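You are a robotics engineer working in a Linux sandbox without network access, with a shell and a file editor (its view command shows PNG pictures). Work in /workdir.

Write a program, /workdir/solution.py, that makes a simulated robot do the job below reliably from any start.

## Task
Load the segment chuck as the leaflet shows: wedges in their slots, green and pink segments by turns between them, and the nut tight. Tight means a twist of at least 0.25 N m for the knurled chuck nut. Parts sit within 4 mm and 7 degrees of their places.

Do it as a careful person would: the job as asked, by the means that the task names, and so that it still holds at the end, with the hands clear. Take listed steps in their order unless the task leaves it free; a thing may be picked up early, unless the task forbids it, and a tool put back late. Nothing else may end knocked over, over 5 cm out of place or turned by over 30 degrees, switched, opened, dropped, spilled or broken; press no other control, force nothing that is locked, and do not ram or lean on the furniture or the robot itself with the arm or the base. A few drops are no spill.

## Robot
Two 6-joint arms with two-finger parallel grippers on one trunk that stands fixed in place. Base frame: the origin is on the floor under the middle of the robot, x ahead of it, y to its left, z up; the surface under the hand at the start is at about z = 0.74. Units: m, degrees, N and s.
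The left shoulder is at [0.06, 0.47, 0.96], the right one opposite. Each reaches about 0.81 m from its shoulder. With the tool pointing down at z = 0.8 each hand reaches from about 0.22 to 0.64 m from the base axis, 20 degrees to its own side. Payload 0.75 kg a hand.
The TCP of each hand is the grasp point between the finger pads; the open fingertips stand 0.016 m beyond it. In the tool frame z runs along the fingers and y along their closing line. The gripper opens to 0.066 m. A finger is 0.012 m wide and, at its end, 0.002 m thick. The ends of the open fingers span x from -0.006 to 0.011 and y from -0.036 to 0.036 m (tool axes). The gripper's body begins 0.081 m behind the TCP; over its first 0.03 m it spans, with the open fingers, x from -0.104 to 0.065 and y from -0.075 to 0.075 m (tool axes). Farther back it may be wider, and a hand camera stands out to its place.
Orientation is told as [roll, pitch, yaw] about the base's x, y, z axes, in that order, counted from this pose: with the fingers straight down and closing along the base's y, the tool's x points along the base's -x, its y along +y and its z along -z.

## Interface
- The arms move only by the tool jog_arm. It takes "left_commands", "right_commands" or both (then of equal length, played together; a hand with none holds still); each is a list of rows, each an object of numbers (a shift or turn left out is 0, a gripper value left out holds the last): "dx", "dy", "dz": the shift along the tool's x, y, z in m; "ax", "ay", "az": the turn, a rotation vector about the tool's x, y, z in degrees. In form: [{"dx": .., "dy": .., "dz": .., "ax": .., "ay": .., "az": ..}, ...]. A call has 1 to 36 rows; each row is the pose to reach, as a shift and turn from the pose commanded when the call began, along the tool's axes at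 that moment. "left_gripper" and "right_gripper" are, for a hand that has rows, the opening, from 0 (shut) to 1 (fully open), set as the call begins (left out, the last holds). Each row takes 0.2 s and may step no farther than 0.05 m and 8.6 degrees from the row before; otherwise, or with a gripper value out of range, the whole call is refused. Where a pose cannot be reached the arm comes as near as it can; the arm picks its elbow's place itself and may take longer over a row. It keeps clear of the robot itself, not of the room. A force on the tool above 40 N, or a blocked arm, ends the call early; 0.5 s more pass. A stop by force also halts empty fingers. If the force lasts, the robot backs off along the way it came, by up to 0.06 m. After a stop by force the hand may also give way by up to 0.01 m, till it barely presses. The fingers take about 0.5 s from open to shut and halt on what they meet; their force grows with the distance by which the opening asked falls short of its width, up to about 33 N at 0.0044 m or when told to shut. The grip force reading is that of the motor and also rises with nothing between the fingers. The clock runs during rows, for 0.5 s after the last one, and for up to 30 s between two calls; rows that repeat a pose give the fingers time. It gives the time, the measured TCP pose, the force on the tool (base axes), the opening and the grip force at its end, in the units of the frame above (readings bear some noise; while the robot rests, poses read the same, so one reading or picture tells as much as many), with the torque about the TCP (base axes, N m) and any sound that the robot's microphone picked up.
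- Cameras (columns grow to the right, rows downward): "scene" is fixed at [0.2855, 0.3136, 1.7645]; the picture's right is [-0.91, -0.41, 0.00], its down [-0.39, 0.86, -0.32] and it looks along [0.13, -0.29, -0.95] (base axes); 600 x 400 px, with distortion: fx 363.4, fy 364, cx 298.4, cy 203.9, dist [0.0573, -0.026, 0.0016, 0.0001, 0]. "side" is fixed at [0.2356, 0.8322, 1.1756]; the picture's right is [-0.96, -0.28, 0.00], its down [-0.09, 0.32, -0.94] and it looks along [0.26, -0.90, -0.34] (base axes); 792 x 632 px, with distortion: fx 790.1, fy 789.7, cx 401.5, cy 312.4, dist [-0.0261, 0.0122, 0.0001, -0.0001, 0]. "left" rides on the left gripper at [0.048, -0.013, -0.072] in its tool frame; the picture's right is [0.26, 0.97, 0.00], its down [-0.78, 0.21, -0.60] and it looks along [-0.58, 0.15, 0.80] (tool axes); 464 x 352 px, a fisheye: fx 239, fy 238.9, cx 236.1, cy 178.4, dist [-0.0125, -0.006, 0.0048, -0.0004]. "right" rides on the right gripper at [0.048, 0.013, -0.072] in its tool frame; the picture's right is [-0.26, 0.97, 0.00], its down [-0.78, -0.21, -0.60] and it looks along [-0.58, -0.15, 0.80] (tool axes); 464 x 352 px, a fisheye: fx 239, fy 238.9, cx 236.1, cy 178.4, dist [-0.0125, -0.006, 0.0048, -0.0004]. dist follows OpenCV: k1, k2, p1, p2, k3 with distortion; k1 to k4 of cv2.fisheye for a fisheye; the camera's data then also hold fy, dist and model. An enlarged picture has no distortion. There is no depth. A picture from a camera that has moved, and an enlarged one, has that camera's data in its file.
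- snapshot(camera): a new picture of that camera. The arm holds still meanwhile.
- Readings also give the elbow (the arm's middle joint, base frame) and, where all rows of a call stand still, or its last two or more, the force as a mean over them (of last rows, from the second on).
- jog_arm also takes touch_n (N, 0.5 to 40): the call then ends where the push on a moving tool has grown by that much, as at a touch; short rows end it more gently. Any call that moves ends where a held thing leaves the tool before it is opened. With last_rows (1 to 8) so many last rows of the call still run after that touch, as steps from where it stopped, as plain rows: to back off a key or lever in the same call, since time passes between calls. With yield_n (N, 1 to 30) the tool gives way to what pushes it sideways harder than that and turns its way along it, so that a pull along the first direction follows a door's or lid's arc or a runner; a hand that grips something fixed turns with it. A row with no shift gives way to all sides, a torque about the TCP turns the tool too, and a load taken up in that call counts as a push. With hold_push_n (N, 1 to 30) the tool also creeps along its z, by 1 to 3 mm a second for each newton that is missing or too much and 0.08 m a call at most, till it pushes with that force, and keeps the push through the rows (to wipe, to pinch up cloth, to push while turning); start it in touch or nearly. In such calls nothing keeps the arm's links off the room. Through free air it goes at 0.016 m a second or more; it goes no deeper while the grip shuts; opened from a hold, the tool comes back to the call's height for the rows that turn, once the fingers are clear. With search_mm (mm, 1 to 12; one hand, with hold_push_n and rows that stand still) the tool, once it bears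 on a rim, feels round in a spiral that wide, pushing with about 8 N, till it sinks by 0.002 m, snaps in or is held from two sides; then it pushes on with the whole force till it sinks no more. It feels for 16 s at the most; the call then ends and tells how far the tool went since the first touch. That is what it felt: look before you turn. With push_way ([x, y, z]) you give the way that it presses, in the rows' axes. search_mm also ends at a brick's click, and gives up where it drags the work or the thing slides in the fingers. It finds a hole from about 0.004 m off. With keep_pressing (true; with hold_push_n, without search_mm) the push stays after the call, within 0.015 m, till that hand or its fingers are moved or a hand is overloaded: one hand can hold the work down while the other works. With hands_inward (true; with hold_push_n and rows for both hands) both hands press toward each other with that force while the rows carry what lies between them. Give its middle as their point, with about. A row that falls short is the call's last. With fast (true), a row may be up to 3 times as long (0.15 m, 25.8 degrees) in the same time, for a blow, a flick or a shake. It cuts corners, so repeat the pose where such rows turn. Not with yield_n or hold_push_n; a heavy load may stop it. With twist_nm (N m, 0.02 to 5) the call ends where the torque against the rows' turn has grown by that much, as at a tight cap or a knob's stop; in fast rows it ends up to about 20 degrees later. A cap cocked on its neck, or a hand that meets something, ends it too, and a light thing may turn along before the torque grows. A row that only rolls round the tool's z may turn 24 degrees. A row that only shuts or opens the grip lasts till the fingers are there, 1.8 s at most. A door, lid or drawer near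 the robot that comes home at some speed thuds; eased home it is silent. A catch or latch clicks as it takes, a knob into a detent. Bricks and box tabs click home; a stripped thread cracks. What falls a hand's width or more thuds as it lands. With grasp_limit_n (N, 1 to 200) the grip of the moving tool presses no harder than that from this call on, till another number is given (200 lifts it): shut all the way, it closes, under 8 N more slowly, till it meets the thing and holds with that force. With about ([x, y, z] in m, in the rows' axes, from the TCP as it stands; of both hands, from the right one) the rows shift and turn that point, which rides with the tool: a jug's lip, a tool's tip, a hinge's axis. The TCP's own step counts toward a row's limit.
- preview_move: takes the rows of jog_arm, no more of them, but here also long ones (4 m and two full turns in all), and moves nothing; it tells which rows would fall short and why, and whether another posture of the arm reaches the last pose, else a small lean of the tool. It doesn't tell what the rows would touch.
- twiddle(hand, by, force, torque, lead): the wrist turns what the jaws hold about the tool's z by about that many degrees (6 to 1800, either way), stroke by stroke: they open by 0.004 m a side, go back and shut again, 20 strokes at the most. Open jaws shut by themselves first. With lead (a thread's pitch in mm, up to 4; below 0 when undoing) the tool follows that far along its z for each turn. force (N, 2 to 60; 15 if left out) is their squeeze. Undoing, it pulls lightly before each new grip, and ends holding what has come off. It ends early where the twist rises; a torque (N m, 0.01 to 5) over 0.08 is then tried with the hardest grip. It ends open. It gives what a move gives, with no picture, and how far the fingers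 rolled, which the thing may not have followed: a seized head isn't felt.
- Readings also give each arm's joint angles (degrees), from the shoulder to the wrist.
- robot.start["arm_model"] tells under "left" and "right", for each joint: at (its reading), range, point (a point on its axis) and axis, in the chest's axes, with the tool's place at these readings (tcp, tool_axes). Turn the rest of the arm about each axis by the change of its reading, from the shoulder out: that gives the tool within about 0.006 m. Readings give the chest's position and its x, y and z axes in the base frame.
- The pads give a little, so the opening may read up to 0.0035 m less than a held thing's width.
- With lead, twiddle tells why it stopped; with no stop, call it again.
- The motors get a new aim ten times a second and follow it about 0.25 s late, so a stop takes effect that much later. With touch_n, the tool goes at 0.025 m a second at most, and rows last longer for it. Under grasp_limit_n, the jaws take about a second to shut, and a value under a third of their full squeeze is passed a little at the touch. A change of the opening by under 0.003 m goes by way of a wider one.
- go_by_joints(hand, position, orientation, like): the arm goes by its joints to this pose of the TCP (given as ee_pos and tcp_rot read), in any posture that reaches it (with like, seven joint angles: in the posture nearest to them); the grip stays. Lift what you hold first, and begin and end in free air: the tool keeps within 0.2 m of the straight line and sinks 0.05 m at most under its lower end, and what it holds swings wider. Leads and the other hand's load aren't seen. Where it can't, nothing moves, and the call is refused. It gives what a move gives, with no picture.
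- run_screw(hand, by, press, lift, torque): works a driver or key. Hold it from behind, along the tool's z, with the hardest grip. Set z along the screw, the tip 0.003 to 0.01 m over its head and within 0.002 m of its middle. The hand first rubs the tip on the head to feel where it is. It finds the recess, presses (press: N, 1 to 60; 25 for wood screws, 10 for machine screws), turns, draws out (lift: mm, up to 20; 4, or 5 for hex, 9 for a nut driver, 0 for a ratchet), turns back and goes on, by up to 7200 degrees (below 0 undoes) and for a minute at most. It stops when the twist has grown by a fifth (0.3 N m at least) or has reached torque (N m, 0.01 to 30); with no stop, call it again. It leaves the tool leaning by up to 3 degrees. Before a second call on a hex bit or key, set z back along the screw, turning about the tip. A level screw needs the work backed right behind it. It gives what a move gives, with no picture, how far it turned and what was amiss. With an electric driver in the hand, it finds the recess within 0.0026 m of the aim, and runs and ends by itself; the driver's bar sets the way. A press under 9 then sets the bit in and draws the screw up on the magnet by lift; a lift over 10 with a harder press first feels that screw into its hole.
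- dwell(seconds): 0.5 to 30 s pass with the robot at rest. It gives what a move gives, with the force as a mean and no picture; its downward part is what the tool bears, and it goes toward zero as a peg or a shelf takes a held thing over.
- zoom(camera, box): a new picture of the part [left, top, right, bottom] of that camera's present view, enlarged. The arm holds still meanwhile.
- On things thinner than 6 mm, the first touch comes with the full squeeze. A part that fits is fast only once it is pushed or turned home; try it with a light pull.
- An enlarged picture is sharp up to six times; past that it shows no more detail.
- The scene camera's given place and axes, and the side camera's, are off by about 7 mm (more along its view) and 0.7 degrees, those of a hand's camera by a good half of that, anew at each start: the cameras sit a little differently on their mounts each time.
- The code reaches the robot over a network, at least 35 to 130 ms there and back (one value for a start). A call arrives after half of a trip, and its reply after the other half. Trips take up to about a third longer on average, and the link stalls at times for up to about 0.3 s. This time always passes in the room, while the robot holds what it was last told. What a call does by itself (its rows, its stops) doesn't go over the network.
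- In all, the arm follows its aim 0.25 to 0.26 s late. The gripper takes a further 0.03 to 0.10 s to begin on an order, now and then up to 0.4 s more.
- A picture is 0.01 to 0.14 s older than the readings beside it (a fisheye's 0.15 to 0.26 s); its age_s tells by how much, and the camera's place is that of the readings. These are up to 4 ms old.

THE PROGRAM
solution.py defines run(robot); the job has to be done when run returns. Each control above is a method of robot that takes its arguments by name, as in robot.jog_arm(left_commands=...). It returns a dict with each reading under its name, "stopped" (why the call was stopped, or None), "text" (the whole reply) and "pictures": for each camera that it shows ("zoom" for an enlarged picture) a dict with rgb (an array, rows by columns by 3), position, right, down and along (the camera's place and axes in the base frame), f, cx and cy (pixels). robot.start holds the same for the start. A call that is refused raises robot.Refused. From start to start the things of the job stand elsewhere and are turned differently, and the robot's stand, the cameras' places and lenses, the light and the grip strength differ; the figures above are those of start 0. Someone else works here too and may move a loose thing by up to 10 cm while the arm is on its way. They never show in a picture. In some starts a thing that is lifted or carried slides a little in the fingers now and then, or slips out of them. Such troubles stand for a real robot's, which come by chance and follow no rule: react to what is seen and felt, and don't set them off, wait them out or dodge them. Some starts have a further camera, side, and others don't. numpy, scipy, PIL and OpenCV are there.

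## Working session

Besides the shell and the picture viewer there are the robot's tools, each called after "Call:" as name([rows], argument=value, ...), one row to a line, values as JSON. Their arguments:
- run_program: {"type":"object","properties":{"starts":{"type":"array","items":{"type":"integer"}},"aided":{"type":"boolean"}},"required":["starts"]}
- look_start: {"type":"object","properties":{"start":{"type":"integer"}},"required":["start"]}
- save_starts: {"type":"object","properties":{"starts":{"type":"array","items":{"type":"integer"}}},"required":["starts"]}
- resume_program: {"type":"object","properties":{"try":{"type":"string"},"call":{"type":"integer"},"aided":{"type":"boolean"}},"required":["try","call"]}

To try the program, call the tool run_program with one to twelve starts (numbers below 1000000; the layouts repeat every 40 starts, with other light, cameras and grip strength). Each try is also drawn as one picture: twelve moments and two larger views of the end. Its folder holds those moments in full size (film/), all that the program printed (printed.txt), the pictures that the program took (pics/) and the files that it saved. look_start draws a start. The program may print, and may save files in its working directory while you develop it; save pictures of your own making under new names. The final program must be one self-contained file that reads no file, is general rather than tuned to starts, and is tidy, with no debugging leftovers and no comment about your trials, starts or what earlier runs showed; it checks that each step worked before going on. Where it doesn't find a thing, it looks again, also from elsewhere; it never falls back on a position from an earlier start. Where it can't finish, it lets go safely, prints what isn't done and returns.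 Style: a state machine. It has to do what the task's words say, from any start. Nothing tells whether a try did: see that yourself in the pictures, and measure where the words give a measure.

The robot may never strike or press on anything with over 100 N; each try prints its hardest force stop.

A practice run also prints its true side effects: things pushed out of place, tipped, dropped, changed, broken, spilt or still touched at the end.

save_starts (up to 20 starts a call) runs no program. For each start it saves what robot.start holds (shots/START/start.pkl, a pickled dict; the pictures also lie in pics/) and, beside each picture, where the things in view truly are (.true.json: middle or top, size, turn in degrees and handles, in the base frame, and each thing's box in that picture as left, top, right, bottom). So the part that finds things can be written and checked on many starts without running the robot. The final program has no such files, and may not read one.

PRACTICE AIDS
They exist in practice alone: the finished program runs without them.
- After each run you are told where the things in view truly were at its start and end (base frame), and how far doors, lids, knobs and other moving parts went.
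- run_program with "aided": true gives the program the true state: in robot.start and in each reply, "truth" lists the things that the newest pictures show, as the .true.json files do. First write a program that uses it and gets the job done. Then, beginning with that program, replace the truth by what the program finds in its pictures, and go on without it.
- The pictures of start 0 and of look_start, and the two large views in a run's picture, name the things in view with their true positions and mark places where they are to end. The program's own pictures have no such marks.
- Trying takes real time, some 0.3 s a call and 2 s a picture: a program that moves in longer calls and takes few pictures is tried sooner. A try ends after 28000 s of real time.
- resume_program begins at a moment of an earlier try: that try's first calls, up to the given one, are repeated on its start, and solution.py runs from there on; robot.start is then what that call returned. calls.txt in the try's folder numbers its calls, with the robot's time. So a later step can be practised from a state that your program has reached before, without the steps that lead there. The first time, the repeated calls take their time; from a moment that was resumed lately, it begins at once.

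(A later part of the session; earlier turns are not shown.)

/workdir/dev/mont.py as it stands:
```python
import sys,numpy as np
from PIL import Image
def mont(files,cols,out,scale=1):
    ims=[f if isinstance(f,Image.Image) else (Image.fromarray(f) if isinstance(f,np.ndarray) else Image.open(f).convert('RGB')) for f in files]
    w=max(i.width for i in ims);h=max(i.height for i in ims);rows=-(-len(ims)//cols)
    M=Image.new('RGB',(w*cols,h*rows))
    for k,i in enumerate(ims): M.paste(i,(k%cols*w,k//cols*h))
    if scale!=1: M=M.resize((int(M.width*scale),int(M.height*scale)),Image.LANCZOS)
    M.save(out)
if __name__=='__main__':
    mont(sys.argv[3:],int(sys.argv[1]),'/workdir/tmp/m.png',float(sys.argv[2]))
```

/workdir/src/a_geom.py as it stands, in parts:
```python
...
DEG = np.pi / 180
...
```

```bash
cd /workdir && cat dev/hooks.py dev/truth_survey.py dev/build.py dev/ld.py dev/joints.py dev/e4.py dev/e3.py dev/base0.py dev/t.py; ls runs/008_start41 runs/007_start40 | head -60
```

```text
# ======== development hooks
import sys, pickle, time, os, traceback, io
np.set_printoptions(linewidth=200, suppress=True, precision=2)
_KIND={'chuck body':'chuck','brass wedge':'wedge','coarse grinding segment':'green','fine grinding segment':'pink','clamp plate':'plate','thrust collar':'collar','knurled chuck nut':'nut'}
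_LOG=[];_S=dict(t=0,n=0,calls=0,pic=0)
def _things(r):
    T=r.get('truth');return T['things'] if isinstance(T,dict) else T
class _Robot:
    def __init__(s,r): s._r=r;s.start=r.start;s.Refused=r.Refused;_LOG.append(('start',{},r.start))
    def __getattr__(s,n):
        f=getattr(s._r,n)
        def g(**k):
            r=f(**k);_S['calls']+=1;_S['t']=r.get('t',_S['t']);_S['last']=r
            if r.get('pictures'): _S['lastpic']=r
            _LOG.append((n,k,{a:b for a,b in r.items() if a!='pictures'}))
            if r.get('stopped') or 'sound' in r or 'heard' in r.get('text',''): print('  !! call',_S['calls'],r.get('stopped'),[l for l in r['text'].split('\n') if 'sound' in l or 'heard' in l])
            return r
        return g
def _overlay(view,camera,bodies,k=1.5):
    im=cv2.resize((255*(view.rgb/255.)**.7).astype(np.uint8),None,fx=k,fy=k,interpolation=cv2.INTER_CUBIC)
    for b in bodies:
        P=visible_edges(view,camera,b,list(bodies))[0]
        if len(P):
            for p in view.project(apply(inverse(camera)@b.T,P)): cv2.circle(im,tuple(int(round(x)) for x in ((p+.5)*k-.5)),1,(255,0,255),-1)
    return im
def _u(d): return np.r_[d[:3]/MM,d[3:]/DEG].round(1)
_look=look;_fit=fit_edges;_learn=Arm.learn;_ml=measure_load;_pic=Arm.picture
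def _learn2(a,fit):
    _S['fit']=fit;_S['d']=difference(a.camera,fit.camera);_learn(a,fit)
Arm.learn=_learn2
def _pic2(a):
    v=_pic(a);_S['view']=v;return v
Arm.picture=_pic2
def measure_load(a,b,v):
    T=a.load.T;s=_ml(a,b,v);_S['load']=f'load {s:.2f} {_u(difference(T,a.load.T))}';return s
def look(a,b,focus=None):
    _S.update(fit=None,load='');_S['n']+=1;n=_S['n'];t0=time.process_time()
    before=pickle.dumps(dict(cam=a.camera,room=a.camera_spread(),mount=a.mount,gap=a.gap,load=a.load and (a.load.kind,a.load.T),bodies=[(x.kind,x.T,x in b.loose,x is focus) for x in b.bodies()]))
    try: r=_look(a,b,focus)
    finally:
        v=_S['view'];f=_S['fit'];os.makedirs('looks',exist_ok=True)
        pickle.dump((pickle.loads(before),_S['lastpic']),open(f'looks/{n:03d}.pkl','wb'))
        v.riders=v.riders[:2]
        cv2.imwrite(f'looks/{n:03d}.jpg',_overlay(v,a.camera,b.bodies()+([a.load.at(a.tool@a.load.T)] if a.load else []))[...,::-1])
        print(f'  look {n} c{_S["calls"]} {a.side[0]}',_S['load'],'NOFIT' if f is None else f'cam {_u(_S["d"])} '+' '.join(f'{x.kind[:2]}{s:.2f}/{c:.0f}' for x,s,c in zip(f.bodies,f.support,f.counts) if c>25),f'{time.process_time()-t0:.1f}s')
    return r
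_follow=Arm.follow
def _follow2(a,path,hold=0):
    q0=a.q;_follow(a,path,hold)
    e=a.tool[:3,3]-a.true_pose(path[-1])[:3,3]
    print(f'    mv c{_S["calls"]} {len(path)}r to {(a.tool[:3,3]/MM-(0,0,740)).round(1)} err {(e/MM).round(1)} dq {((path[-1]-q0)/DEG).round(1)} eq {((a.q-path[-1])/DEG).round(2)} F {_S["last"][a.side+"_force"]} g {a.gap/MM:.1f}')
Arm.follow=_follow2
def _wrap(name):
    f=getattr(Job,name)
    def g(s):
        print(f'== {name} t={_S["t"]} c{_S["calls"]}',(s.pick.arm.side,s.pick.part.kind,s.pick.part.T[:2,3],s.pick.place,'lean',round(np.arccos(np.clip(-(s.pick.part.T@s.pick.tool)[2,2],-1,1))/DEG),'w',s.pick.width,'cost',round(s.pick.cost,1)) if name=='take' else '',flush=True)
        return f(s)
    setattr(Job,name,g)
for _n in STATES if 'STATES' in globals() else [n for n in 'survey calibrate plan take drag seat set_down tighten recover inspect finish give_up search'.split() if hasattr(Job,n)]: _wrap(_n)
def run(robot):
    old=sys.stdout;sys.stdout=open('out.txt','w',buffering=1)
    try:
        _S['job']=j=Job(_Robot(robot));j.run()
    except BaseException: print(traceback.format_exc())
    finally:
        sys.stdout=old;pickle.dump(_LOG,open('log.pkl','wb'))
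        print(''.join(l for l in open('out.txt') if l[0] not in ' =')[-300:])

def survey(robot,bench):
    r=robot.snapshot(camera='scene');T=r['truth'];T=T['things'] if isinstance(T,dict) else T
    P=[r]
    if bench.chuck is None:
        for i in range(3):
            for j in range(3): P.append(robot.zoom(camera='scene',box=[i*195,j*130,i*195+210,j*130+140]))
        pickle.dump(P,open('survey.pkl','wb'))
    B=[Body(_KIND[t['name']],flat_pose(*t['centre'][:2],t['yaw']*DEG)) for t in T]
    for t in T:
        if t['tilt']>3: print('tilted',t)
    old=bench.chuck;bench.chuck=B[0]
    if old is not None: bench.chuck.T=bench.chuck.T@pose(R=rot(UP*round((yaw_of(old.T)-yaw_of(B[0].T))/DEG/60)*60*DEG))
    bench.loose=[b for b in B[1:] if norm(b.T[:2,3]-B[0].T[:2,3])>.1];bench.edge=.24;bench.leaflet=leaflet_body((.76,0),0)
    print('  chuck',T[0]['centre'],T[0]['yaw'])
import sys,glob
src=''.join(open(f).read() for f in sorted(glob.glob('/workdir/src/[a-y]_*.py')))
if 'final' not in sys.argv:
    for n in sys.argv[1:]: src+='\n'+open(f'/workdir/dev/{n}.py').read()
    src+=open('/workdir/dev/hooks.py').read()
open('/workdir/solution.py','w').write(src);compile(src,'s','exec');print(len(src.split('\n')),'lines')
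import glob,sys,pickle,json,os
sys.path.insert(0,'/workdir/dev')
from mont import mont
for _f in sorted(glob.glob('/workdir/src/[a-y]_*.py')): exec(compile(open(_f).read(),_f,'exec'))
np.set_printoptions(linewidth=200,suppress=True,precision=2)
KIND={'chuck body':'chuck','brass wedge':'wedge','coarse grinding segment':'green','fine grinding segment':'pink','clamp plate':'plate','thrust collar':'collar','knurled chuck nut':'nut'}
def truth(s): return [Body(KIND[t['name']],flat_pose(*t['centre'][:2],t['yaw']*DEG)) for t in json.load(open(f'/workdir/shots/{s%40}/pics/000_scene.true.json'))['things']]
def overlay(view,camera,bodies,others=(),k=2,gamma=.7):
    im=cv2.resize((255*(view.rgb/255.)**gamma).astype(np.uint8),None,fx=k,fy=k,interpolation=cv2.INTER_CUBIC)
    for b in bodies:
        P,_,_=visible_edges(view,camera,b,list(bodies)+list(others))
        if len(P):
            for p in view.project(apply(inverse(camera)@b.T,P)):
                cv2.circle(im,tuple(int(round(x)) for x in ((p+.5)*k-.5)),1,(255,0,255) if b.kind!='finger' else (0,255,255),-1)
    return im
def rpy2R(r): return Rotation.from_euler('xyz',r,degrees=True).as_matrix()@np.diag([-1.,1,-1])
def toolof(r,a): return pose(r[a+'_ee_pos'],rpy2R(r[a+'_tcp_rot']))
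from ld import *
def calls(run):
    L=pickle.load(open(f'/workdir/runs/{run}/log.pkl','rb'));st=L[0][2];out={a:[] for a in('left','right')}
    ch={a:Chain(st['arm_model'][a],st['chest position']) for a in out}
    cmd={a:pose(st[a+'_ee_pos'],rpy2R([0,0,0])) for a in out};tl={a:0 for a in out};tprev=0
    for i,(n,k,r) in enumerate(L):
        if n!='jog_arm': continue
        for a in out:
            if a+'_commands' in k:
                rows=[nudged(cmd[a],np.array([w[x] for x in ROW_KEYS])*np.r_[1,1,1,DEG,DEG,DEG]) for w in k[a+'_commands']]
                cmd[a]=rows[-1]
                out[a].append(dict(i=i,t=r['t'],t0=tprev,qc=ch[a].solve(np.array(rows))[0]/DEG,q=ch[a].solve(toolof(r,a))[0]/DEG,grip=k.get(a+'_gripper'),F=r[a+'_force'],qr=np.delete(r[a+'_joint angles'],2)*ch[a].signs,cmd=rows[-1],tool=toolof(r,a)))
        tprev=r['t']
    return out
if __name__=='__main__':
    C=calls('007_start53')['right']
    for p,c in zip(C,C[1:]):
        if c['i']<48 or 64<c['i']<72 or 77<c['i']<92: print(c['i'],len(c['qc']),f"{c['t']-p['t']:.1f}",'dc',c['qc'][-1]-p['qc'][-1],'dq',c['q']-p['q'],'e',c['qc'][-1]-c['q'],c['grip'] or '')
import pickle
def run(robot):
    out=[];rng=np.random.default_rng(int(robot.start['left_ee_pos'][0]*1e4))
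    A=Arm(robot,'right');P=np.array([.36,.74,.47,.14,.19,.28])*DEG
    T=pose((.33,-.05-.25*rng.integers(2),.9),rot(UP*rng.uniform(0,2))*(-1,1,-1))
    A.move(T);q0=A.q.copy();bias=A.command-A.q-PLAY*A.way;last=q0.copy()
    prof={'A':(1,[0,.5,1]),'B':(1,[0,.4,.72,.92,1]),'C':(.5,[0,.45,.72,.88,.96,1]),'F':(1,[0,1/6,2/6,3/6,4/6,5/6,1]),'G':(1,[0,.33,.67,1,1])}
    for name in 'ABCDFG':
        for k in range(16):
            q=A.chain.solve(nudged(A.chain.forward(q0),rng.normal(size=6)*np.r_[[1.8*MM]*3,[.4*DEG]*3]))[0]
            s=np.sign(q-A.q);before=A.q.copy()
            if name=='D':
                rows=[q+bias+P*a*s for a in(1.3,-1.15,1,-.85,.7,-.5,0)]
            else:
                f,sh=prof[name];edge=A.q+bias+P*s;end=q+bias+P*s;first=A.command+(edge-A.command)*f
                rows=[first+(end-first)*x for x in sh]
            A.send(rows);out.append((name,before,q,s,A.q.copy(),A.command.copy(),bias))
            if k%8==7:
                A.read(robot.dwell(seconds=1.5));out.append(('dwell',out[-1][4],q,s,A.q.copy(),A.command.copy(),bias))
    pickle.dump(out,open('e4.pkl','wb'))
def run(robot):
    import io,contextlib
    try:
        with contextlib.redirect_stdout(open('out.txt','w')): main(robot)
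    finally: save()
def main(robot):
    T=robot.start['truth']
    if isinstance(T,dict): T=T['things']
    LOG.append(dict(kind='start',r=robot.start))
    C=np.array([*T[0]['centre'][:2],.74])
    L=Arm(robot,'left');R=Arm(robot,'right')
    rng=np.random.default_rng(1)
    L.go([.25,.5,1.05],rpy2R([0,0,0]));R.go([.25,-.5,1.05],rpy2R([0,0,0]))
    for A,sg in((R,-1),(L,1)):
        sh=np.array([.06,.47*sg,0]);u=C-sh;u[2]=0;d=np.linalg.norm(u);u/=d;h=np.degrees(np.arctan2(u[1],u[0]))
        def ori(yaw,lean,side=0): return rv(np.cross(u,[0,0,1])*np.radians(lean))@rv(u*np.radians(side))@rpy2R([0,0,h+yaw])
        for g in (1,.6,.3,0):
            A.go(A.cp,A.cR,grip=g,hold=3);snap(robot,A.name,'finger');
            if g==1: zoom(robot,A.name,[150,80,330,260],'finger')
        A.go(A.cp,A.cR,grip=1)
        for yaw,lean,side,back,z in [(0,0,0,.07,.2),(0,0,0,.07,.14),(0,20,0,0,.14),(0,40,0,-.03,.15),(60,30,15,0,.15),(120,10,-15,.03,.15),(160,0,0,.08,.15),(80,0,0,.08,.15),(0,0,20,.12,.15),(-70,0,-20,.1,.16),(-140,20,0,.02,.16),(-70,30,0,0,.14),(0,0,0,.15,.22),(0,10,0,.04,.13)]:
            A.go(C-u*back+[0,0,z],ori(yaw,lean,side),hold=1,astep=8,tag='big');snap(robot,A.name,'big')
        p0=A.cp.copy();R0_=A.cR.copy()
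        v=np.cross([0,0,1],u)
        for ax in (v,u,np.array([0,0,1.])):
            for k in (4,8,12,8,4,0,-4,-8,-4,0):
                A.go(p0+ax*k*1e-3,R0_,hold=1,tag='small')
                if sg<0: snap(robot,A.name,'small')
        for k in (2,4,2,0,-2,-4,0):
            A.go(p0,rv([0,0,np.radians(k)])@R0_,hold=1,tag='small')
            if sg<0: snap(robot,A.name,'small')
        for k in range(4):
            r=robot.dwell(seconds=2);A.read(r);LOG.append(dict(kind='jog',arm=A.name,cp=A.cp.copy(),cR=A.cR.copy(),r=r,tag='dwell'))
        snap(robot,A.name,'dwell')
        A.go([.25,.5*sg,1.05],rpy2R([0,0,0]))
import numpy as np, pickle, cv2, time
from scipy.spatial.transform import Rotation as Rot
R0=np.diag([-1.,1.,-1.])
def rpy2R(r): return Rot.from_euler('xyz',r,degrees=True).as_matrix()@R0
def R2rpy(R): return Rot.from_matrix(R@R0).as_euler('xyz',degrees=True)
def rv(v): return Rot.from_rotvec(v).as_matrix()
def logR(R): return Rot.from_matrix(R).as_rotvec()
LOG=[]
def save():
    pickle.dump(LOG,open('log.pkl','wb'))
class Arm:
    def __init__(s,robot,name):
        s.robot=robot;s.name=name;s.read(robot.start);s.cp=s.p.copy();s.cR=s.R.copy()
    def read(s,r):
        s.r=r;s.p=np.array(r[s.name+'_ee_pos']);s.R=rpy2R(r[s.name+'_tcp_rot']);s.q=np.array(r[s.name+'_joint angles'])
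    def go(s,p,R=None,grip=None,step=.03,astep=6,hold=0,tag='',**kw):
        R=s.cR if R is None else R;p=np.array(p,float)
        while True:
            d=s.cR.T@(p-s.cp);w=np.degrees(logR(s.cR.T@R))
            n=max(1,int(np.ceil(max(np.linalg.norm(d)/step,np.linalg.norm(w)/astep))))
            m=min(n,36-hold)
            rows=[dict(zip(('dx','dy','dz','ax','ay','az'),map(float,np.r_[d,w]*(i+1)/n))) for i in range(m)]
            rows+=[rows[-1]]*hold
            a={s.name+'_commands':rows}
            if grip is not None: a[s.name+'_gripper']=grip
            r=s.robot.jog_arm(**a,**kw)
            s.cp=s.cp+s.cR@d*m/n;s.cR=s.cR@rv(np.radians(w)*m/n)
            s.read(r)
            LOG.append(dict(kind='jog',arm=s.name,cp=s.cp.copy(),cR=s.cR.copy(),r=r,tag=tag))
            print(tag,s.name,'t',r['t'],'cmd',np.round(s.cp,4),'err mm',np.round((s.p-s.cp)*1e3,1),'deg',np.round(np.degrees(logR(s.R@s.cR.T)),1),'F',r[s.name+'_force'],'gap',r[s.name+'_finger_gap'],r[s.name+'_grip_force'],r['stopped'],list(r.get('pictures',{})))
            if m==n or r['stopped']: return r
def snap(robot,c,tag=''):
    r=robot.snapshot(camera=c);LOG.append(dict(kind='snap',cam=c,r=r,tag=tag));return r
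def zoom(robot,c,box,tag=''):
    r=robot.zoom(camera=c,box=[int(b) for b in box]);LOG.append(dict(kind='zoom',cam=c,r=r,tag=tag));return r
def proj(pic,P):
    X=(np.atleast_2d(P)-pic['position'])@np.array([pic['right'],pic['down'],pic['along']]).T
    return np.c_[X[:,0]/X[:,2]*pic['f']+pic['cx'],X[:,1]/X[:,2]*pic['f']+pic['cy']]
def zoomat(robot,c,P,h,tag=''):
    u=proj(robot.start['pictures'][c],P)[0]
    return zoom(robot,c,[u[0]-h*1.25,u[1]-h,u[0]+h*1.25,u[1]+h],tag)
from ld import *
O=pickle.load(open('/workdir/tmp/arm.pkl','rb'));k=np.r_[[1e3]*3,[57.3]*3]
for s in(6,16,24,28):
    R=[r for r in O if r['s']==s and r['tag']=='small' and 'true' in r]
    D=np.array([difference(r['T'],r['true']) for r in R])*k;print(s,len(R),'true-read sd',D.std(0),'step',np.diff(D,axis=0).std(0)/1.414,'fit sd',np.sqrt(np.diag(R[0]['cov']))*k)
R=[r for r in O if r['s']==24 and r['tag']=='small' and 'true' in r]
for r in R[:30]: print(difference(R[0]['cmd'],r['cmd'])[:3]*1e3,'read',difference(R[0]['T'],r['T'])*k,'true',difference(R[0]['true'],r['true'])*k,'told',difference(R[0]['told'],r['told'])[:3]*1e3)
runs/007_start40:
calls.txt
film
film.png
log.pkl
looks
out.txt
printed.txt
solution.py
survey.pkl

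runs/008_start41:
calls.txt
e4.pkl
film
film.png
pics
printed.txt
solution.py
```

View /workdir/start0/pics/000_scene.png

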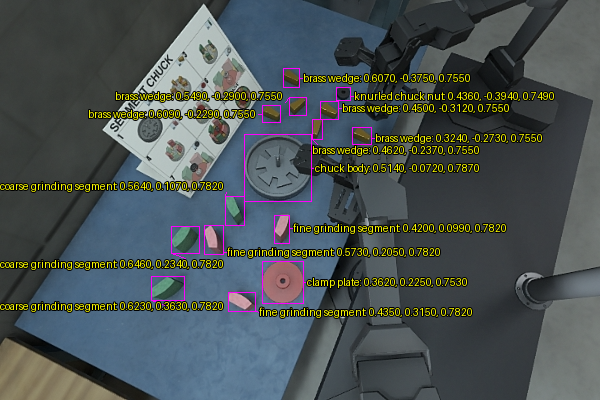

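```bash
cd /workdir/dev && cat > t.py <<'E'
from ld import *
for s in (41,53):
    O=pickle.load(open(f'/workdir/runs/008_start{s}/e4.pkl','rb'))
    for n,b,q,sg,r,c,bias in O:
        if n=='dwell': print('dwell',(r-b)/DEG)
    for n,b,q,sg,r,c,bias in O[:17]+O[-18:]:
        if n!='dwell': print(n,'want',(q-b)/DEG,'got',(r-b)/DEG,'cmd-read',(c-r-bias)/DEG)
E
python3 t.py | head -70; head -30 /workdir/runs/008_start41/calls.txt | cut -c1-250; python3 - <<'E'
import pickle
L=pickle.load(open('/workdir/runs/007_start53/log.pkl','rb'))
print(L[70][1]);print(L[70][2]['text'])
E
```

```text
dwell [-0.01 -0.02  0.02  0.01 -0.09  0.09]
dwell [ 0.02  0.06 -0.13  0.    0.07  0.02]
dwell [ 0.01 -0.03  0.13  0.   -0.1   0.01]
dwell [ 0.06  0.01 -0.08  0.01 -0.03  0.06]
dwell [ 0.   -0.05  0.02  0.    0.03  0.  ]
dwell [ 0.01  0.08 -0.19  0.    0.12  0.  ]
dwell [ 0.   -0.03  0.04  0.   -0.01  0.  ]
dwell [ 0.01  0.01 -0.05  0.    0.04  0.01]
dwell [-0.02 -0.01 -0.    0.01 -0.09 -0.02]
dwell [-0.01 -0.17  0.22  0.09  0.06 -0.13]
dwell [-0.02 -0.02 -0.01 -0.    0.03 -0.02]
dwell [-0.02 -0.06  0.07 -0.   -0.01 -0.02]
A want [-0.14  0.03 -0.37 -0.13  0.53  0.37] got [-0.2   0.21 -0.64 -0.03  0.83  0.  ] cmd-read [-0.29  0.56 -0.21 -0.24 -0.1   0.64]
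A want [ 0.41 -0.13  0.43 -0.2  -0.84  0.17] got [ 0.62 -0.12  0.37 -0.48 -0.78  0.24] cmd-read [ 0.15 -0.75  0.53  0.13 -0.25  0.2 ]
A want [ 0.11 -0.55  0.25  0.29  0.53  0.29] got [ 0.19 -0.43  0.65  0.33  1.    0.2 ] cmd-read [ 0.28 -0.86  0.07  0.1  -0.28  0.37]
A want [-0.57  0.6  -0.67  0.4  -1.15 -0.81] got [-0.73  0.52 -0.55  0.39 -1.14 -0.93] cmd-read [-0.2   0.82 -0.58  0.15 -0.2  -0.15]
A want [ 0.16  0.27 -0.02 -0.35 -0.07  0.65] got [ 0.24  0.22 -0.2  -0.4  -0.25  0.35] cmd-read [ 0.28  0.79 -0.29 -0.1  -0.01  0.57]
A want [ 0.24 -1.01  0.84 -0.34  0.58  0.47] got [ 0.45 -1.01  1.05 -0.56  0.43  0.5 ] cmd-read [ 0.15 -0.73  0.27  0.07  0.34  0.25]
A want [-0.36  0.81 -0.68  0.49 -0.25 -0.72] got [-0.3   0.93 -0.78  0.41 -0.13 -0.91] cmd-read [-0.42  0.62 -0.37  0.22 -0.32 -0.1 ]
A want [-0.38  0.14 -0.74  0.34  0.88  0.17] got [-0.44  0.22 -0.82  0.39  0.93 -0.04] cmd-read [-0.3   0.66 -0.4   0.09  0.14  0.49]
A want [-0.08 -0.9   1.62  0.19 -1.48  0.63] got [-0.12 -0.84  1.6   0.28 -1.54  0.1 ] cmd-read [-0.32 -0.8   0.49  0.05 -0.13  0.81]
A want [ 0.13  0.85 -1.39 -0.22  0.55  0.47] got [ 0.26  0.93 -1.4  -0.45  0.83  0.38] cmd-read [ 0.24  0.66 -0.46  0.09 -0.1   0.36]
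A want [-0.02 -0.87  1.16 -0.12 -0.24  0.45] got [-0.15 -0.6   0.97 -0.02 -0.17 -0.04] cmd-read [-0.23 -1.01  0.66 -0.24 -0.27  0.77]
A want [ 0.02 -0.22 -0.06  0.18  0.63  0.04] got [ 0.2  -0.2  -0.1   0.07  0.71 -0.02] cmd-read [ 0.19 -0.76 -0.42  0.25  0.11  0.34]
A want [-0.49  1.6  -2.12  0.67  0.12 -0.39] got [-0.54  1.68 -2.16  0.63  0.33 -0.6 ] cmd-read [-0.31  0.66 -0.43  0.18 -0.02 -0.07]
A want [ 0.64 -1.36  2.09 -1.27 -0.77  1.91] got [ 0.72 -1.07  1.96 -1.13 -0.77  1.51] cmd-read [ 0.28 -1.03  0.6  -0.28 -0.19  0.67]
A want [-0.09 -0.38  0.17  0.86  0.25 -0.89] got [-0.1  -0.52  0.7   0.92 -0.12 -0.95] cmd-read [-0.35 -0.6  -0.06  0.08  0.56 -0.22]
A want [ 0.02  0.18 -1.3  -0.51  0.64 -0.07] got [ 0.16  0.58 -1.83 -0.53  1.21 -0.3 ] cmd-read [ 0.23  0.34  0.05 -0.13 -0.38 -0.05]
G want [-0.8  -0.62  0.66  0.11 -0.72 -0.27] got [-0.84 -0.42  0.63  0.25 -0.69 -0.51] cmd-read [-0.32 -0.94  0.5   0.   -0.22 -0.04]
G want [ 0.44  0.24 -0.75 -0.26  0.47  0.38] got [ 0.32  0.6  -1.17 -0.03  0.88 -0.07] cmd-read [ 0.49  0.38 -0.04 -0.37 -0.21  0.73]
G want [ 0.14 -0.33  0.81 -0.53 -0.72  0.84] got [ 0.11 -0.3   0.92 -0.5  -0.86  0.25] cmd-read [ 0.38 -0.76  0.36 -0.17 -0.05  0.87]
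G want [ 0.12 -0.41  0.65 -0.08 -0.45  0.95] got [ 0.05 -0.18  0.36  0.01 -0.27  0.34] cmd-read [ 0.43 -0.97  0.75 -0.23 -0.37  0.89]
G want [ 0.39  0.65 -1.66  0.56  0.81  0.96] got [ 0.42  0.9  -2.14  0.62  1.38  0.66] cmd-read [ 0.33  0.5   0.01  0.08 -0.38  0.58]
G want [-0.78 -0.89  2.12 -0.02 -1.07 -1.45] got [-1.01 -0.66  1.84 -0.05 -0.77 -1.9 ] cmd-read [-0.14 -0.98  0.75 -0.11 -0.49  0.17]
G want [ 0.52 -0.06 -0.81 -0.12  0.83  0.65] got [ 0.35 -0.07 -1.15 -0.01  1.32  0.06] cmd-read [ 0.53 -0.72 -0.13 -0.25 -0.3   0.86]
G want [-0.01 -0.18  0.73 -0.58 -1.08  1.5 ] got [-0.22 -0.31  1.19 -0.56 -1.43  0.73] cmd-read [-0.15 -0.61  0.01 -0.16  0.16  1.05]
G want [ 0.63  0.43 -0.93 -0.18  0.78  0.97] got [ 0.83  0.42 -0.69 -0.44  0.64  0.84] cmd-read [ 0.16  0.75 -0.71  0.12  0.33  0.41]
G want [-0.58 -0.48  0.74  0.82 -0.14 -0.37] got [-0.58 -0.12  0.29  0.71 -0.01 -0.77] cmd-read [-0.36 -1.1   0.92  0.25 -0.31  0.12]
G want [ 0.33 -0.61  0.5  -0.11 -0.53  0.26] got [ 0.3  -0.36  0.37 -0.07 -0.41  0.02] cmd-read [ 0.38 -0.99  0.6  -0.18 -0.31  0.52]
G want [ 0.05  0.24 -1.11 -0.38  0.91  0.19] got [ 0.06  0.34 -1.14 -0.35  1.17 -0.06] cmd-read [ 0.35  0.65 -0.44 -0.17 -0.07  0.52]
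G want [-0.86 -1.04  2.65  1.23 -2.24  0.18] got [-0.86 -0.9   2.49  0.99 -2.11  0.06] cmd-read [-0.36 -0.88  0.62  0.38 -0.32  0.4 ]
G want [ 0.57  1.24 -1.76 -1.17  0.7   0.41] got [ 0.48  1.2  -1.62 -1.07  0.64 -0.02] cmd-read [ 0.45  0.78 -0.61 -0.24  0.25  0.71]
G want [ 0.31 -0.28 -0.8   0.44  1.65  1.16] got [ 0.49 -0.48 -0.5   0.29  1.4   0.71] cmd-read [ 0.19 -0.54 -0.78  0.29  0.44  0.73]
G want [-0.21 -0.31  1.27 -0.13 -2.05 -0.34] got [-0.43 -0.2   1.17  0.06 -1.77 -0.85] cmd-read [-0.14 -0.86  0.57 -0.32 -0.47  0.23]
dwell [-0.01  0.01 -0.1  -0.    0.09 -0.01]
dwell [-0.06  0.02 -0.07  0.1  -0.01 -0.11]
dwell [ 0.02  0.05 -0.11 -0.    0.06  0.02]
dwell [ 0.   -0.04  0.05  0.   -0.01  0.  ]
dwell [ 0.02  0.02 -0.05 -0.    0.03  0.02]
dwell [-0.03  0.04 -0.05 -0.    0.01 -0.03]
dwell [-0.06 -0.03  0.02  0.09 -0.05 -0.11]
dwell [ 0.05 -0.02 -0.02 -0.07 -0.04  0.09]
dwell [-0.01  0.06 -0.1  -0.    0.04 -0.01]
dwell [ 0.03 -0.04  0.05 -0.   -0.01  0.03]
dwell [-0.02  0.03 -0.01  0.07  0.06 -0.06]
dwell [-0.07 -0.1   0.06  0.1  -0.02 -0.12]
A want [-0.1   0.65 -0.23  0.04  0.13  0.65] got [ 0.    0.46 -0.17 -0.32  0.16  1.07] cmd-read [-0.46  0.93 -0.52  0.5   0.16 -0.15]
A want [ 0.57 -0.64  0.45  0.11 -0.82 -0.34] got [ 1.2  -1.29  0.72 -0.27 -0.88  0.25] cmd-read [-0.27 -0.08  0.2   0.53 -0.12 -0.87]
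A want [-1.87  1.09 -0.56  1.43  0.25 -2.3 ] got [-1.71  0.7  -0.35  1.17  0.31 -2.05] cmd-read [-0.52  1.14 -0.69  0.4   0.13 -0.53]
A want [ 0.1   0.32 -0.7   0.18  0.12 -0.19] got [ 0.32  0.13 -0.81  0.02  0.55 -0.07] cmd-read [ 0.14  0.93 -0.36  0.3  -0.24 -0.4 ]
A want [ 0.02  0.08  1.06 -0.98 -0.11  0.99] got [ 0.41 -0.01  1.33 -1.26 -0.42  1.28] cmd-read [-0.03  0.84  0.21  0.13  0.12 -0.01]
A want [ 0.07  0.39 -1.88  1.15  2.26 -0.64] got [ 0.51  0.02 -1.56  0.83  2.   -0.42] cmd-read [-0.08  1.1  -0.79  0.46  0.45 -0.5 ]
A want [-0.73  0.17  1.22 -0.34 -2.28 -0.33] got [-0.56 -0.02  1.32 -0.57 -2.3  -0.18] cmd-read [-0.52  0.93  0.37  0.09 -0.17 -0.43]
A want [-0.33 -0.43 -0.06  0.61  0.99 -0.32] got [-0.08 -0.88 -0.21  0.19  0.97  0.02] cmd-read [-0.61 -0.29 -0.32  0.56  0.21 -0.62]
A want [-0.01  0.77  0.08  0.42 -0.17 -0.02] got [-0.02  0.49  0.3  -0.15 -0.44 -0.05] cmd-read [-0.35  1.02  0.25  0.71  0.09 -0.26]
A want [ 0.31  0.45  0.22  0.19 -1.32  0.01] got [ 0.54  0.39  0.4  -0.13 -1.45  0.51] cmd-read [ 0.13  0.8   0.29  0.46 -0.06 -0.21]
A want [-1.31  0.65 -1.09  1.39  1.48 -1.47] got [-0.94  0.45 -1.06  0.92  1.53 -1.13] cmd-read [-0.73  0.94 -0.5   0.61  0.14 -0.62]
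A want [-0.23 -0.25  0.87 -0.22 -1.09 -0.88] got [-0.03 -0.55  0.69 -0.85 -0.97 -0.28] cmd-read [-0.56 -0.44  0.65  0.5  -0.31 -0.88]
A want [-0.22 -0.13 -0.    1.15  0.72 -0.37] got [-0.05 -0.63 -0.18  0.78  0.71 -0.17] cmd-read [-0.53 -0.24 -0.29  0.51  0.2  -0.48]
A want [ 1.03  0.55  0.43 -0.8  -0.21  2.25] got [ 1.18  0.24  0.83 -0.95 -0.49  2.19] cmd-read [0.21 1.06 0.06 0.01 0.1  0.34]
1 4.1 s jog_arm
2 5.3 s jog_arm
3 6.5 s jog_arm
4 7.8 s jog_arm
5 9.0 s jog_arm
6 10.2 s jog_arm
7 11.4 s jog_arm
8 12.6 s jog_arm
9 13.8 s jog_arm
10 15.9 s dwell
11 17.1 s jog_arm
12 18.3 s jog_arm
13 19.5 s jog_arm
14 20.7 s jog_arm
15 21.9 s jog_arm
16 23.2 s jog_arm
17 24.4 s jog_arm
18 25.6 s jog_arm
19 27.7 s dwell
20 29.3 s jog_arm
21 30.9 s jog_arm
22 32.5 s jog_arm
23 34.1 s jog_arm
24 35.8 s jog_arm
25 37.4 s jog_arm
26 39.0 s jog_arm
27 40.6 s jog_arm
28 42.6 s dwell
29 44.3 s jog_arm
30 45.9 s jog_arm
{'right_commands': [{'dx': -0.004489821379086545, 'dy': -0.007791561917758427, 'dz': -0.004194471589574644, 'ax': 0.5558883726065137, 'ay': 0.3151128965547545, 'az': -0.5280207841741571}, {'dx': -0.004974403513175463, 'dy': -0.008471618754192917, 'dz': -0.004646418477386116, 'ax': 0.5764829791708536, 'ay': 0.34163088019113075, 'az': -0.6073739139457979}, {'dx': -0.004974403513175463, 'dy': -0.008471618754192917, 'dz': -0.004646418477386116, 'ax': 0.5764829791708536, 'ay': 0.34163088019113075, 'az': -0.6073739139457979}]}
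t: 126.5
left_ee_pos: [0.2259, 0.6427, 1.0175]
left_tcp_rot: [0.0, 0.2, 51.1]
left_force: [0.7, -0.1, 0.1]
left_moment: [0.01, -0.04, -0.01]
left_finger_gap: 0.0659
left_grip_force: 0.1
left_joint angles: [-46.1, -21.9, 0.0, 120.2, 0.0, 82.0, 4.9]
left_elbow: [0.0215, 0.43, 1.2584]
right_ee_pos: [0.448, -0.2799, 0.7755]
right_tcp_rot: [-2.5, 0.8, 128.0]
right_force: [-1.6, -1.5, 0.6]
right_moment: [-0.03, 0.02, 0.01]
right_finger_gap: 0.0397
right_grip_force: 0.0
right_joint angles: [26.3, 31.6, 0.0, 102.7, -0.5, 43.0, -101.4]
right_elbow: [0.2461, -0.3774, 1.1843]
right joints allow a turn about the tool's z of: [270.0, -70.0]
chest position: [-0.0001, -0.0001, 0.96]
chest axes: [[1.0, 0.0, 0.0], [0.0, 1.0, 0.0], [0.0, 0.0, 1.0]]Exception ignored on flushing sys.stdout:
BrokenPipeError: [Errno 32] Broken pipe
```

```bash
cd /workdir/dev && cat > t.py <<'E'
from ld import *
L=pickle.load(open('/workdir/runs/007_start53/log.pkl','rb'))
n=0
for (n0,k0,r0),(n1,k1,r1) in zip(L,L[1:]):
    if n0=='jog_arm' and n1=='snapshot' and k1['camera']!='scene':
        a=k1['camera']
        if a+'_ee_pos' not in r1: print(r1.keys());break
        n+=1
        if n<25: print(len(k0.get(a+'_commands',[])),round(r1['t']-r0['t'],1),(np.array(r1[a+'_ee_pos'])-r0[a+'_ee_pos'])*1e3,np.array(r1[a+'_tcp_rot'])-r0[a+'_tcp_rot'],np.array(r1[a+'_joint angles'])-r0[a+'_joint angles'])
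print('idle arm')
for (n0,k0,r0) in L[60:75]:
    print(n0,r0.get('left_ee_pos'),r0.get('left_tcp_rot'),r0.get('left_joint angles'))
E
python3 t.py; cat armdata.py
```

```text
dict_keys(['stopped', 'text', 'taken', 'truth'])
idle arm
jog_arm [0.226, 0.6427, 1.0175] [0.0, 0.2, 51.1] [-46.2, -21.9, 0.0, 120.2, 0.0, 82.0, 4.9]
snapshot None None None
jog_arm [0.2259, 0.6427, 1.0175] [0.0, 0.2, 51.1] [-46.2, -21.9, 0.0, 120.2, 0.0, 82.0, 4.9]
snapshot None None None
jog_arm [0.2259, 0.6427, 1.0175] [0.0, 0.2, 51.1] [-46.2, -21.9, 0.0, 120.2, 0.0, 82.0, 4.9]
jog_arm [0.2259, 0.6427, 1.0175] [0.0, 0.2, 51.1] [-46.2, -21.9, 0.0, 120.2, 0.0, 82.0, 4.9]
jog_arm [0.2259, 0.6427, 1.0175] [0.0, 0.2, 51.1] [-46.2, -21.9, 0.0, 120.2, 0.0, 82.0, 4.9]
jog_arm [0.2259, 0.6427, 1.0175] [0.0, 0.2, 51.1] [-46.1, -21.9, 0.0, 120.2, 0.0, 82.0, 4.9]
jog_arm [0.2259, 0.6427, 1.0175] [0.0, 0.2, 51.1] [-46.1, -21.9, 0.0, 120.2, 0.0, 82.0, 4.9]
jog_arm [0.2259, 0.6427, 1.0175] [0.0, 0.2, 51.1] [-46.1, -21.9, 0.0, 120.2, 0.0, 82.0, 4.9]
jog_arm [0.2259, 0.6427, 1.0175] [0.0, 0.2, 51.1] [-46.1, -21.9, 0.0, 120.2, 0.0, 82.0, 4.9]
jog_arm [0.2259, 0.6427, 1.0175] [0.0, 0.2, 51.1] [-46.1, -21.9, 0.0, 120.2, 0.0, 82.0, 4.9]
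jog_arm [0.2259, 0.6427, 1.0175] [0.0, 0.2, 51.1] [-46.1, -21.9, 0.0, 120.2, 0.0, 82.0, 4.9]
snapshot None None None
jog_arm [0.2259, 0.6427, 1.0175] [0.0, 0.2, 51.1] [-46.1, -21.9, 0.0, 120.2, 0.0, 82.0, 4.9]
from ld import *
import time
OUT=[];ims=[]
for s in (6,16,24,28):
    L=pickle.load(open(f'/workdir/runs/006_start{s}/log.pkl','rb'));st=L[0]['r'];B=truth(s)
    ch={a:Chain(st['arm_model'][a],st['chest position']) for a in('left','right')};mo={}
    for a in ch:
        V=View(st['pictures'][a]);M=inverse(toolof(st,a))@V.told;mo[a]=find_mount(V,M,st[a+'_finger_gap']).camera
        print(s,a,ch[a].shoulder,ch[a].upper,ch[a].bend/DEG,ch[a].fore,ch[a].hand)
    dq={a:np.zeros(6) for a in ch}
    for e in L[1:]:
        if e['kind']=='jog':
            last=e;a=e['arm'];c=ch[a];T=toolof(e['r'],a);q=np.delete(e['r'][a+'_joint angles'],2)*c.signs*DEG
            rec=dict(s=s,a=a,tag=e['tag'],T=T,q=q,qi=c.solve(T)[0],qc=c.solve(pose(e['cp'],e['cR']))[0],F=e['r'][a+'_force'],t=e['r']['t'],fk=difference(c.forward(q),T),cmd=pose(e['cp'],e['cR']));OUT.append(rec)
        elif e['tag']!='finger':
            V=View(e['r']['pictures'][a]);tool=c.forward(rec['qi']+dq[a]);cam=tool@mo[a]
            fb=[b.at(b.T) for b in finger_bodies(tool,.066)]
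            fits=[]
            for c0 in search_shift(V,cam,B[:1],fb,grid(.03,.004),2.5,3):
                fb=finger_bodies(c0@inverse(mo[a]),.066)
                fits.append(fit_edges(V,c0,spread(.02,4*DEG,(0,0,.15)),B[:1],[FIXED],fb,reaches=(10,8,6,4,3,2.5,2.5)))
            f=max(fits,key=lambda f:f.support[0]);true=f.camera@inverse(mo[a])
            rec.update(true=true,qt=c.solve(true)[0],sup=f.support[0],cov=f.covariance,told=inverse(T)@V.told)
            if f.support[0]>.6: dq[a]=wrap(rec['qt']-rec['qi'])*[1,0,0,1,1,1]
            if e['tag']=='big' and s==24 and len(ims)<6: ims.append(overlay(V,f.camera,f.bodies,finger_bodies(true,.066),k=1.2))
pickle.dump(OUT,open('/workdir/tmp/arm.pkl','wb'));mont(ims,3,'/workdir/tmp/m.png')
for r in OUT:
    if r['tag']=='big' and r['s']==24: print(r['a'][0],np.round(r['qi']/DEG),'fk',np.round(r['fk'][:3]*1e3,1),'true-read',np.round((r['true'][:3,3]-r['T'][:3,3])*1e3,1),np.round(rot_vector(r['true'][:3,:3]@r['T'][:3,:3].T)/DEG,1),'dq',np.round(wrap(r['qt']-r['qi'])/DEG,1),round(r['sup'],2))
```

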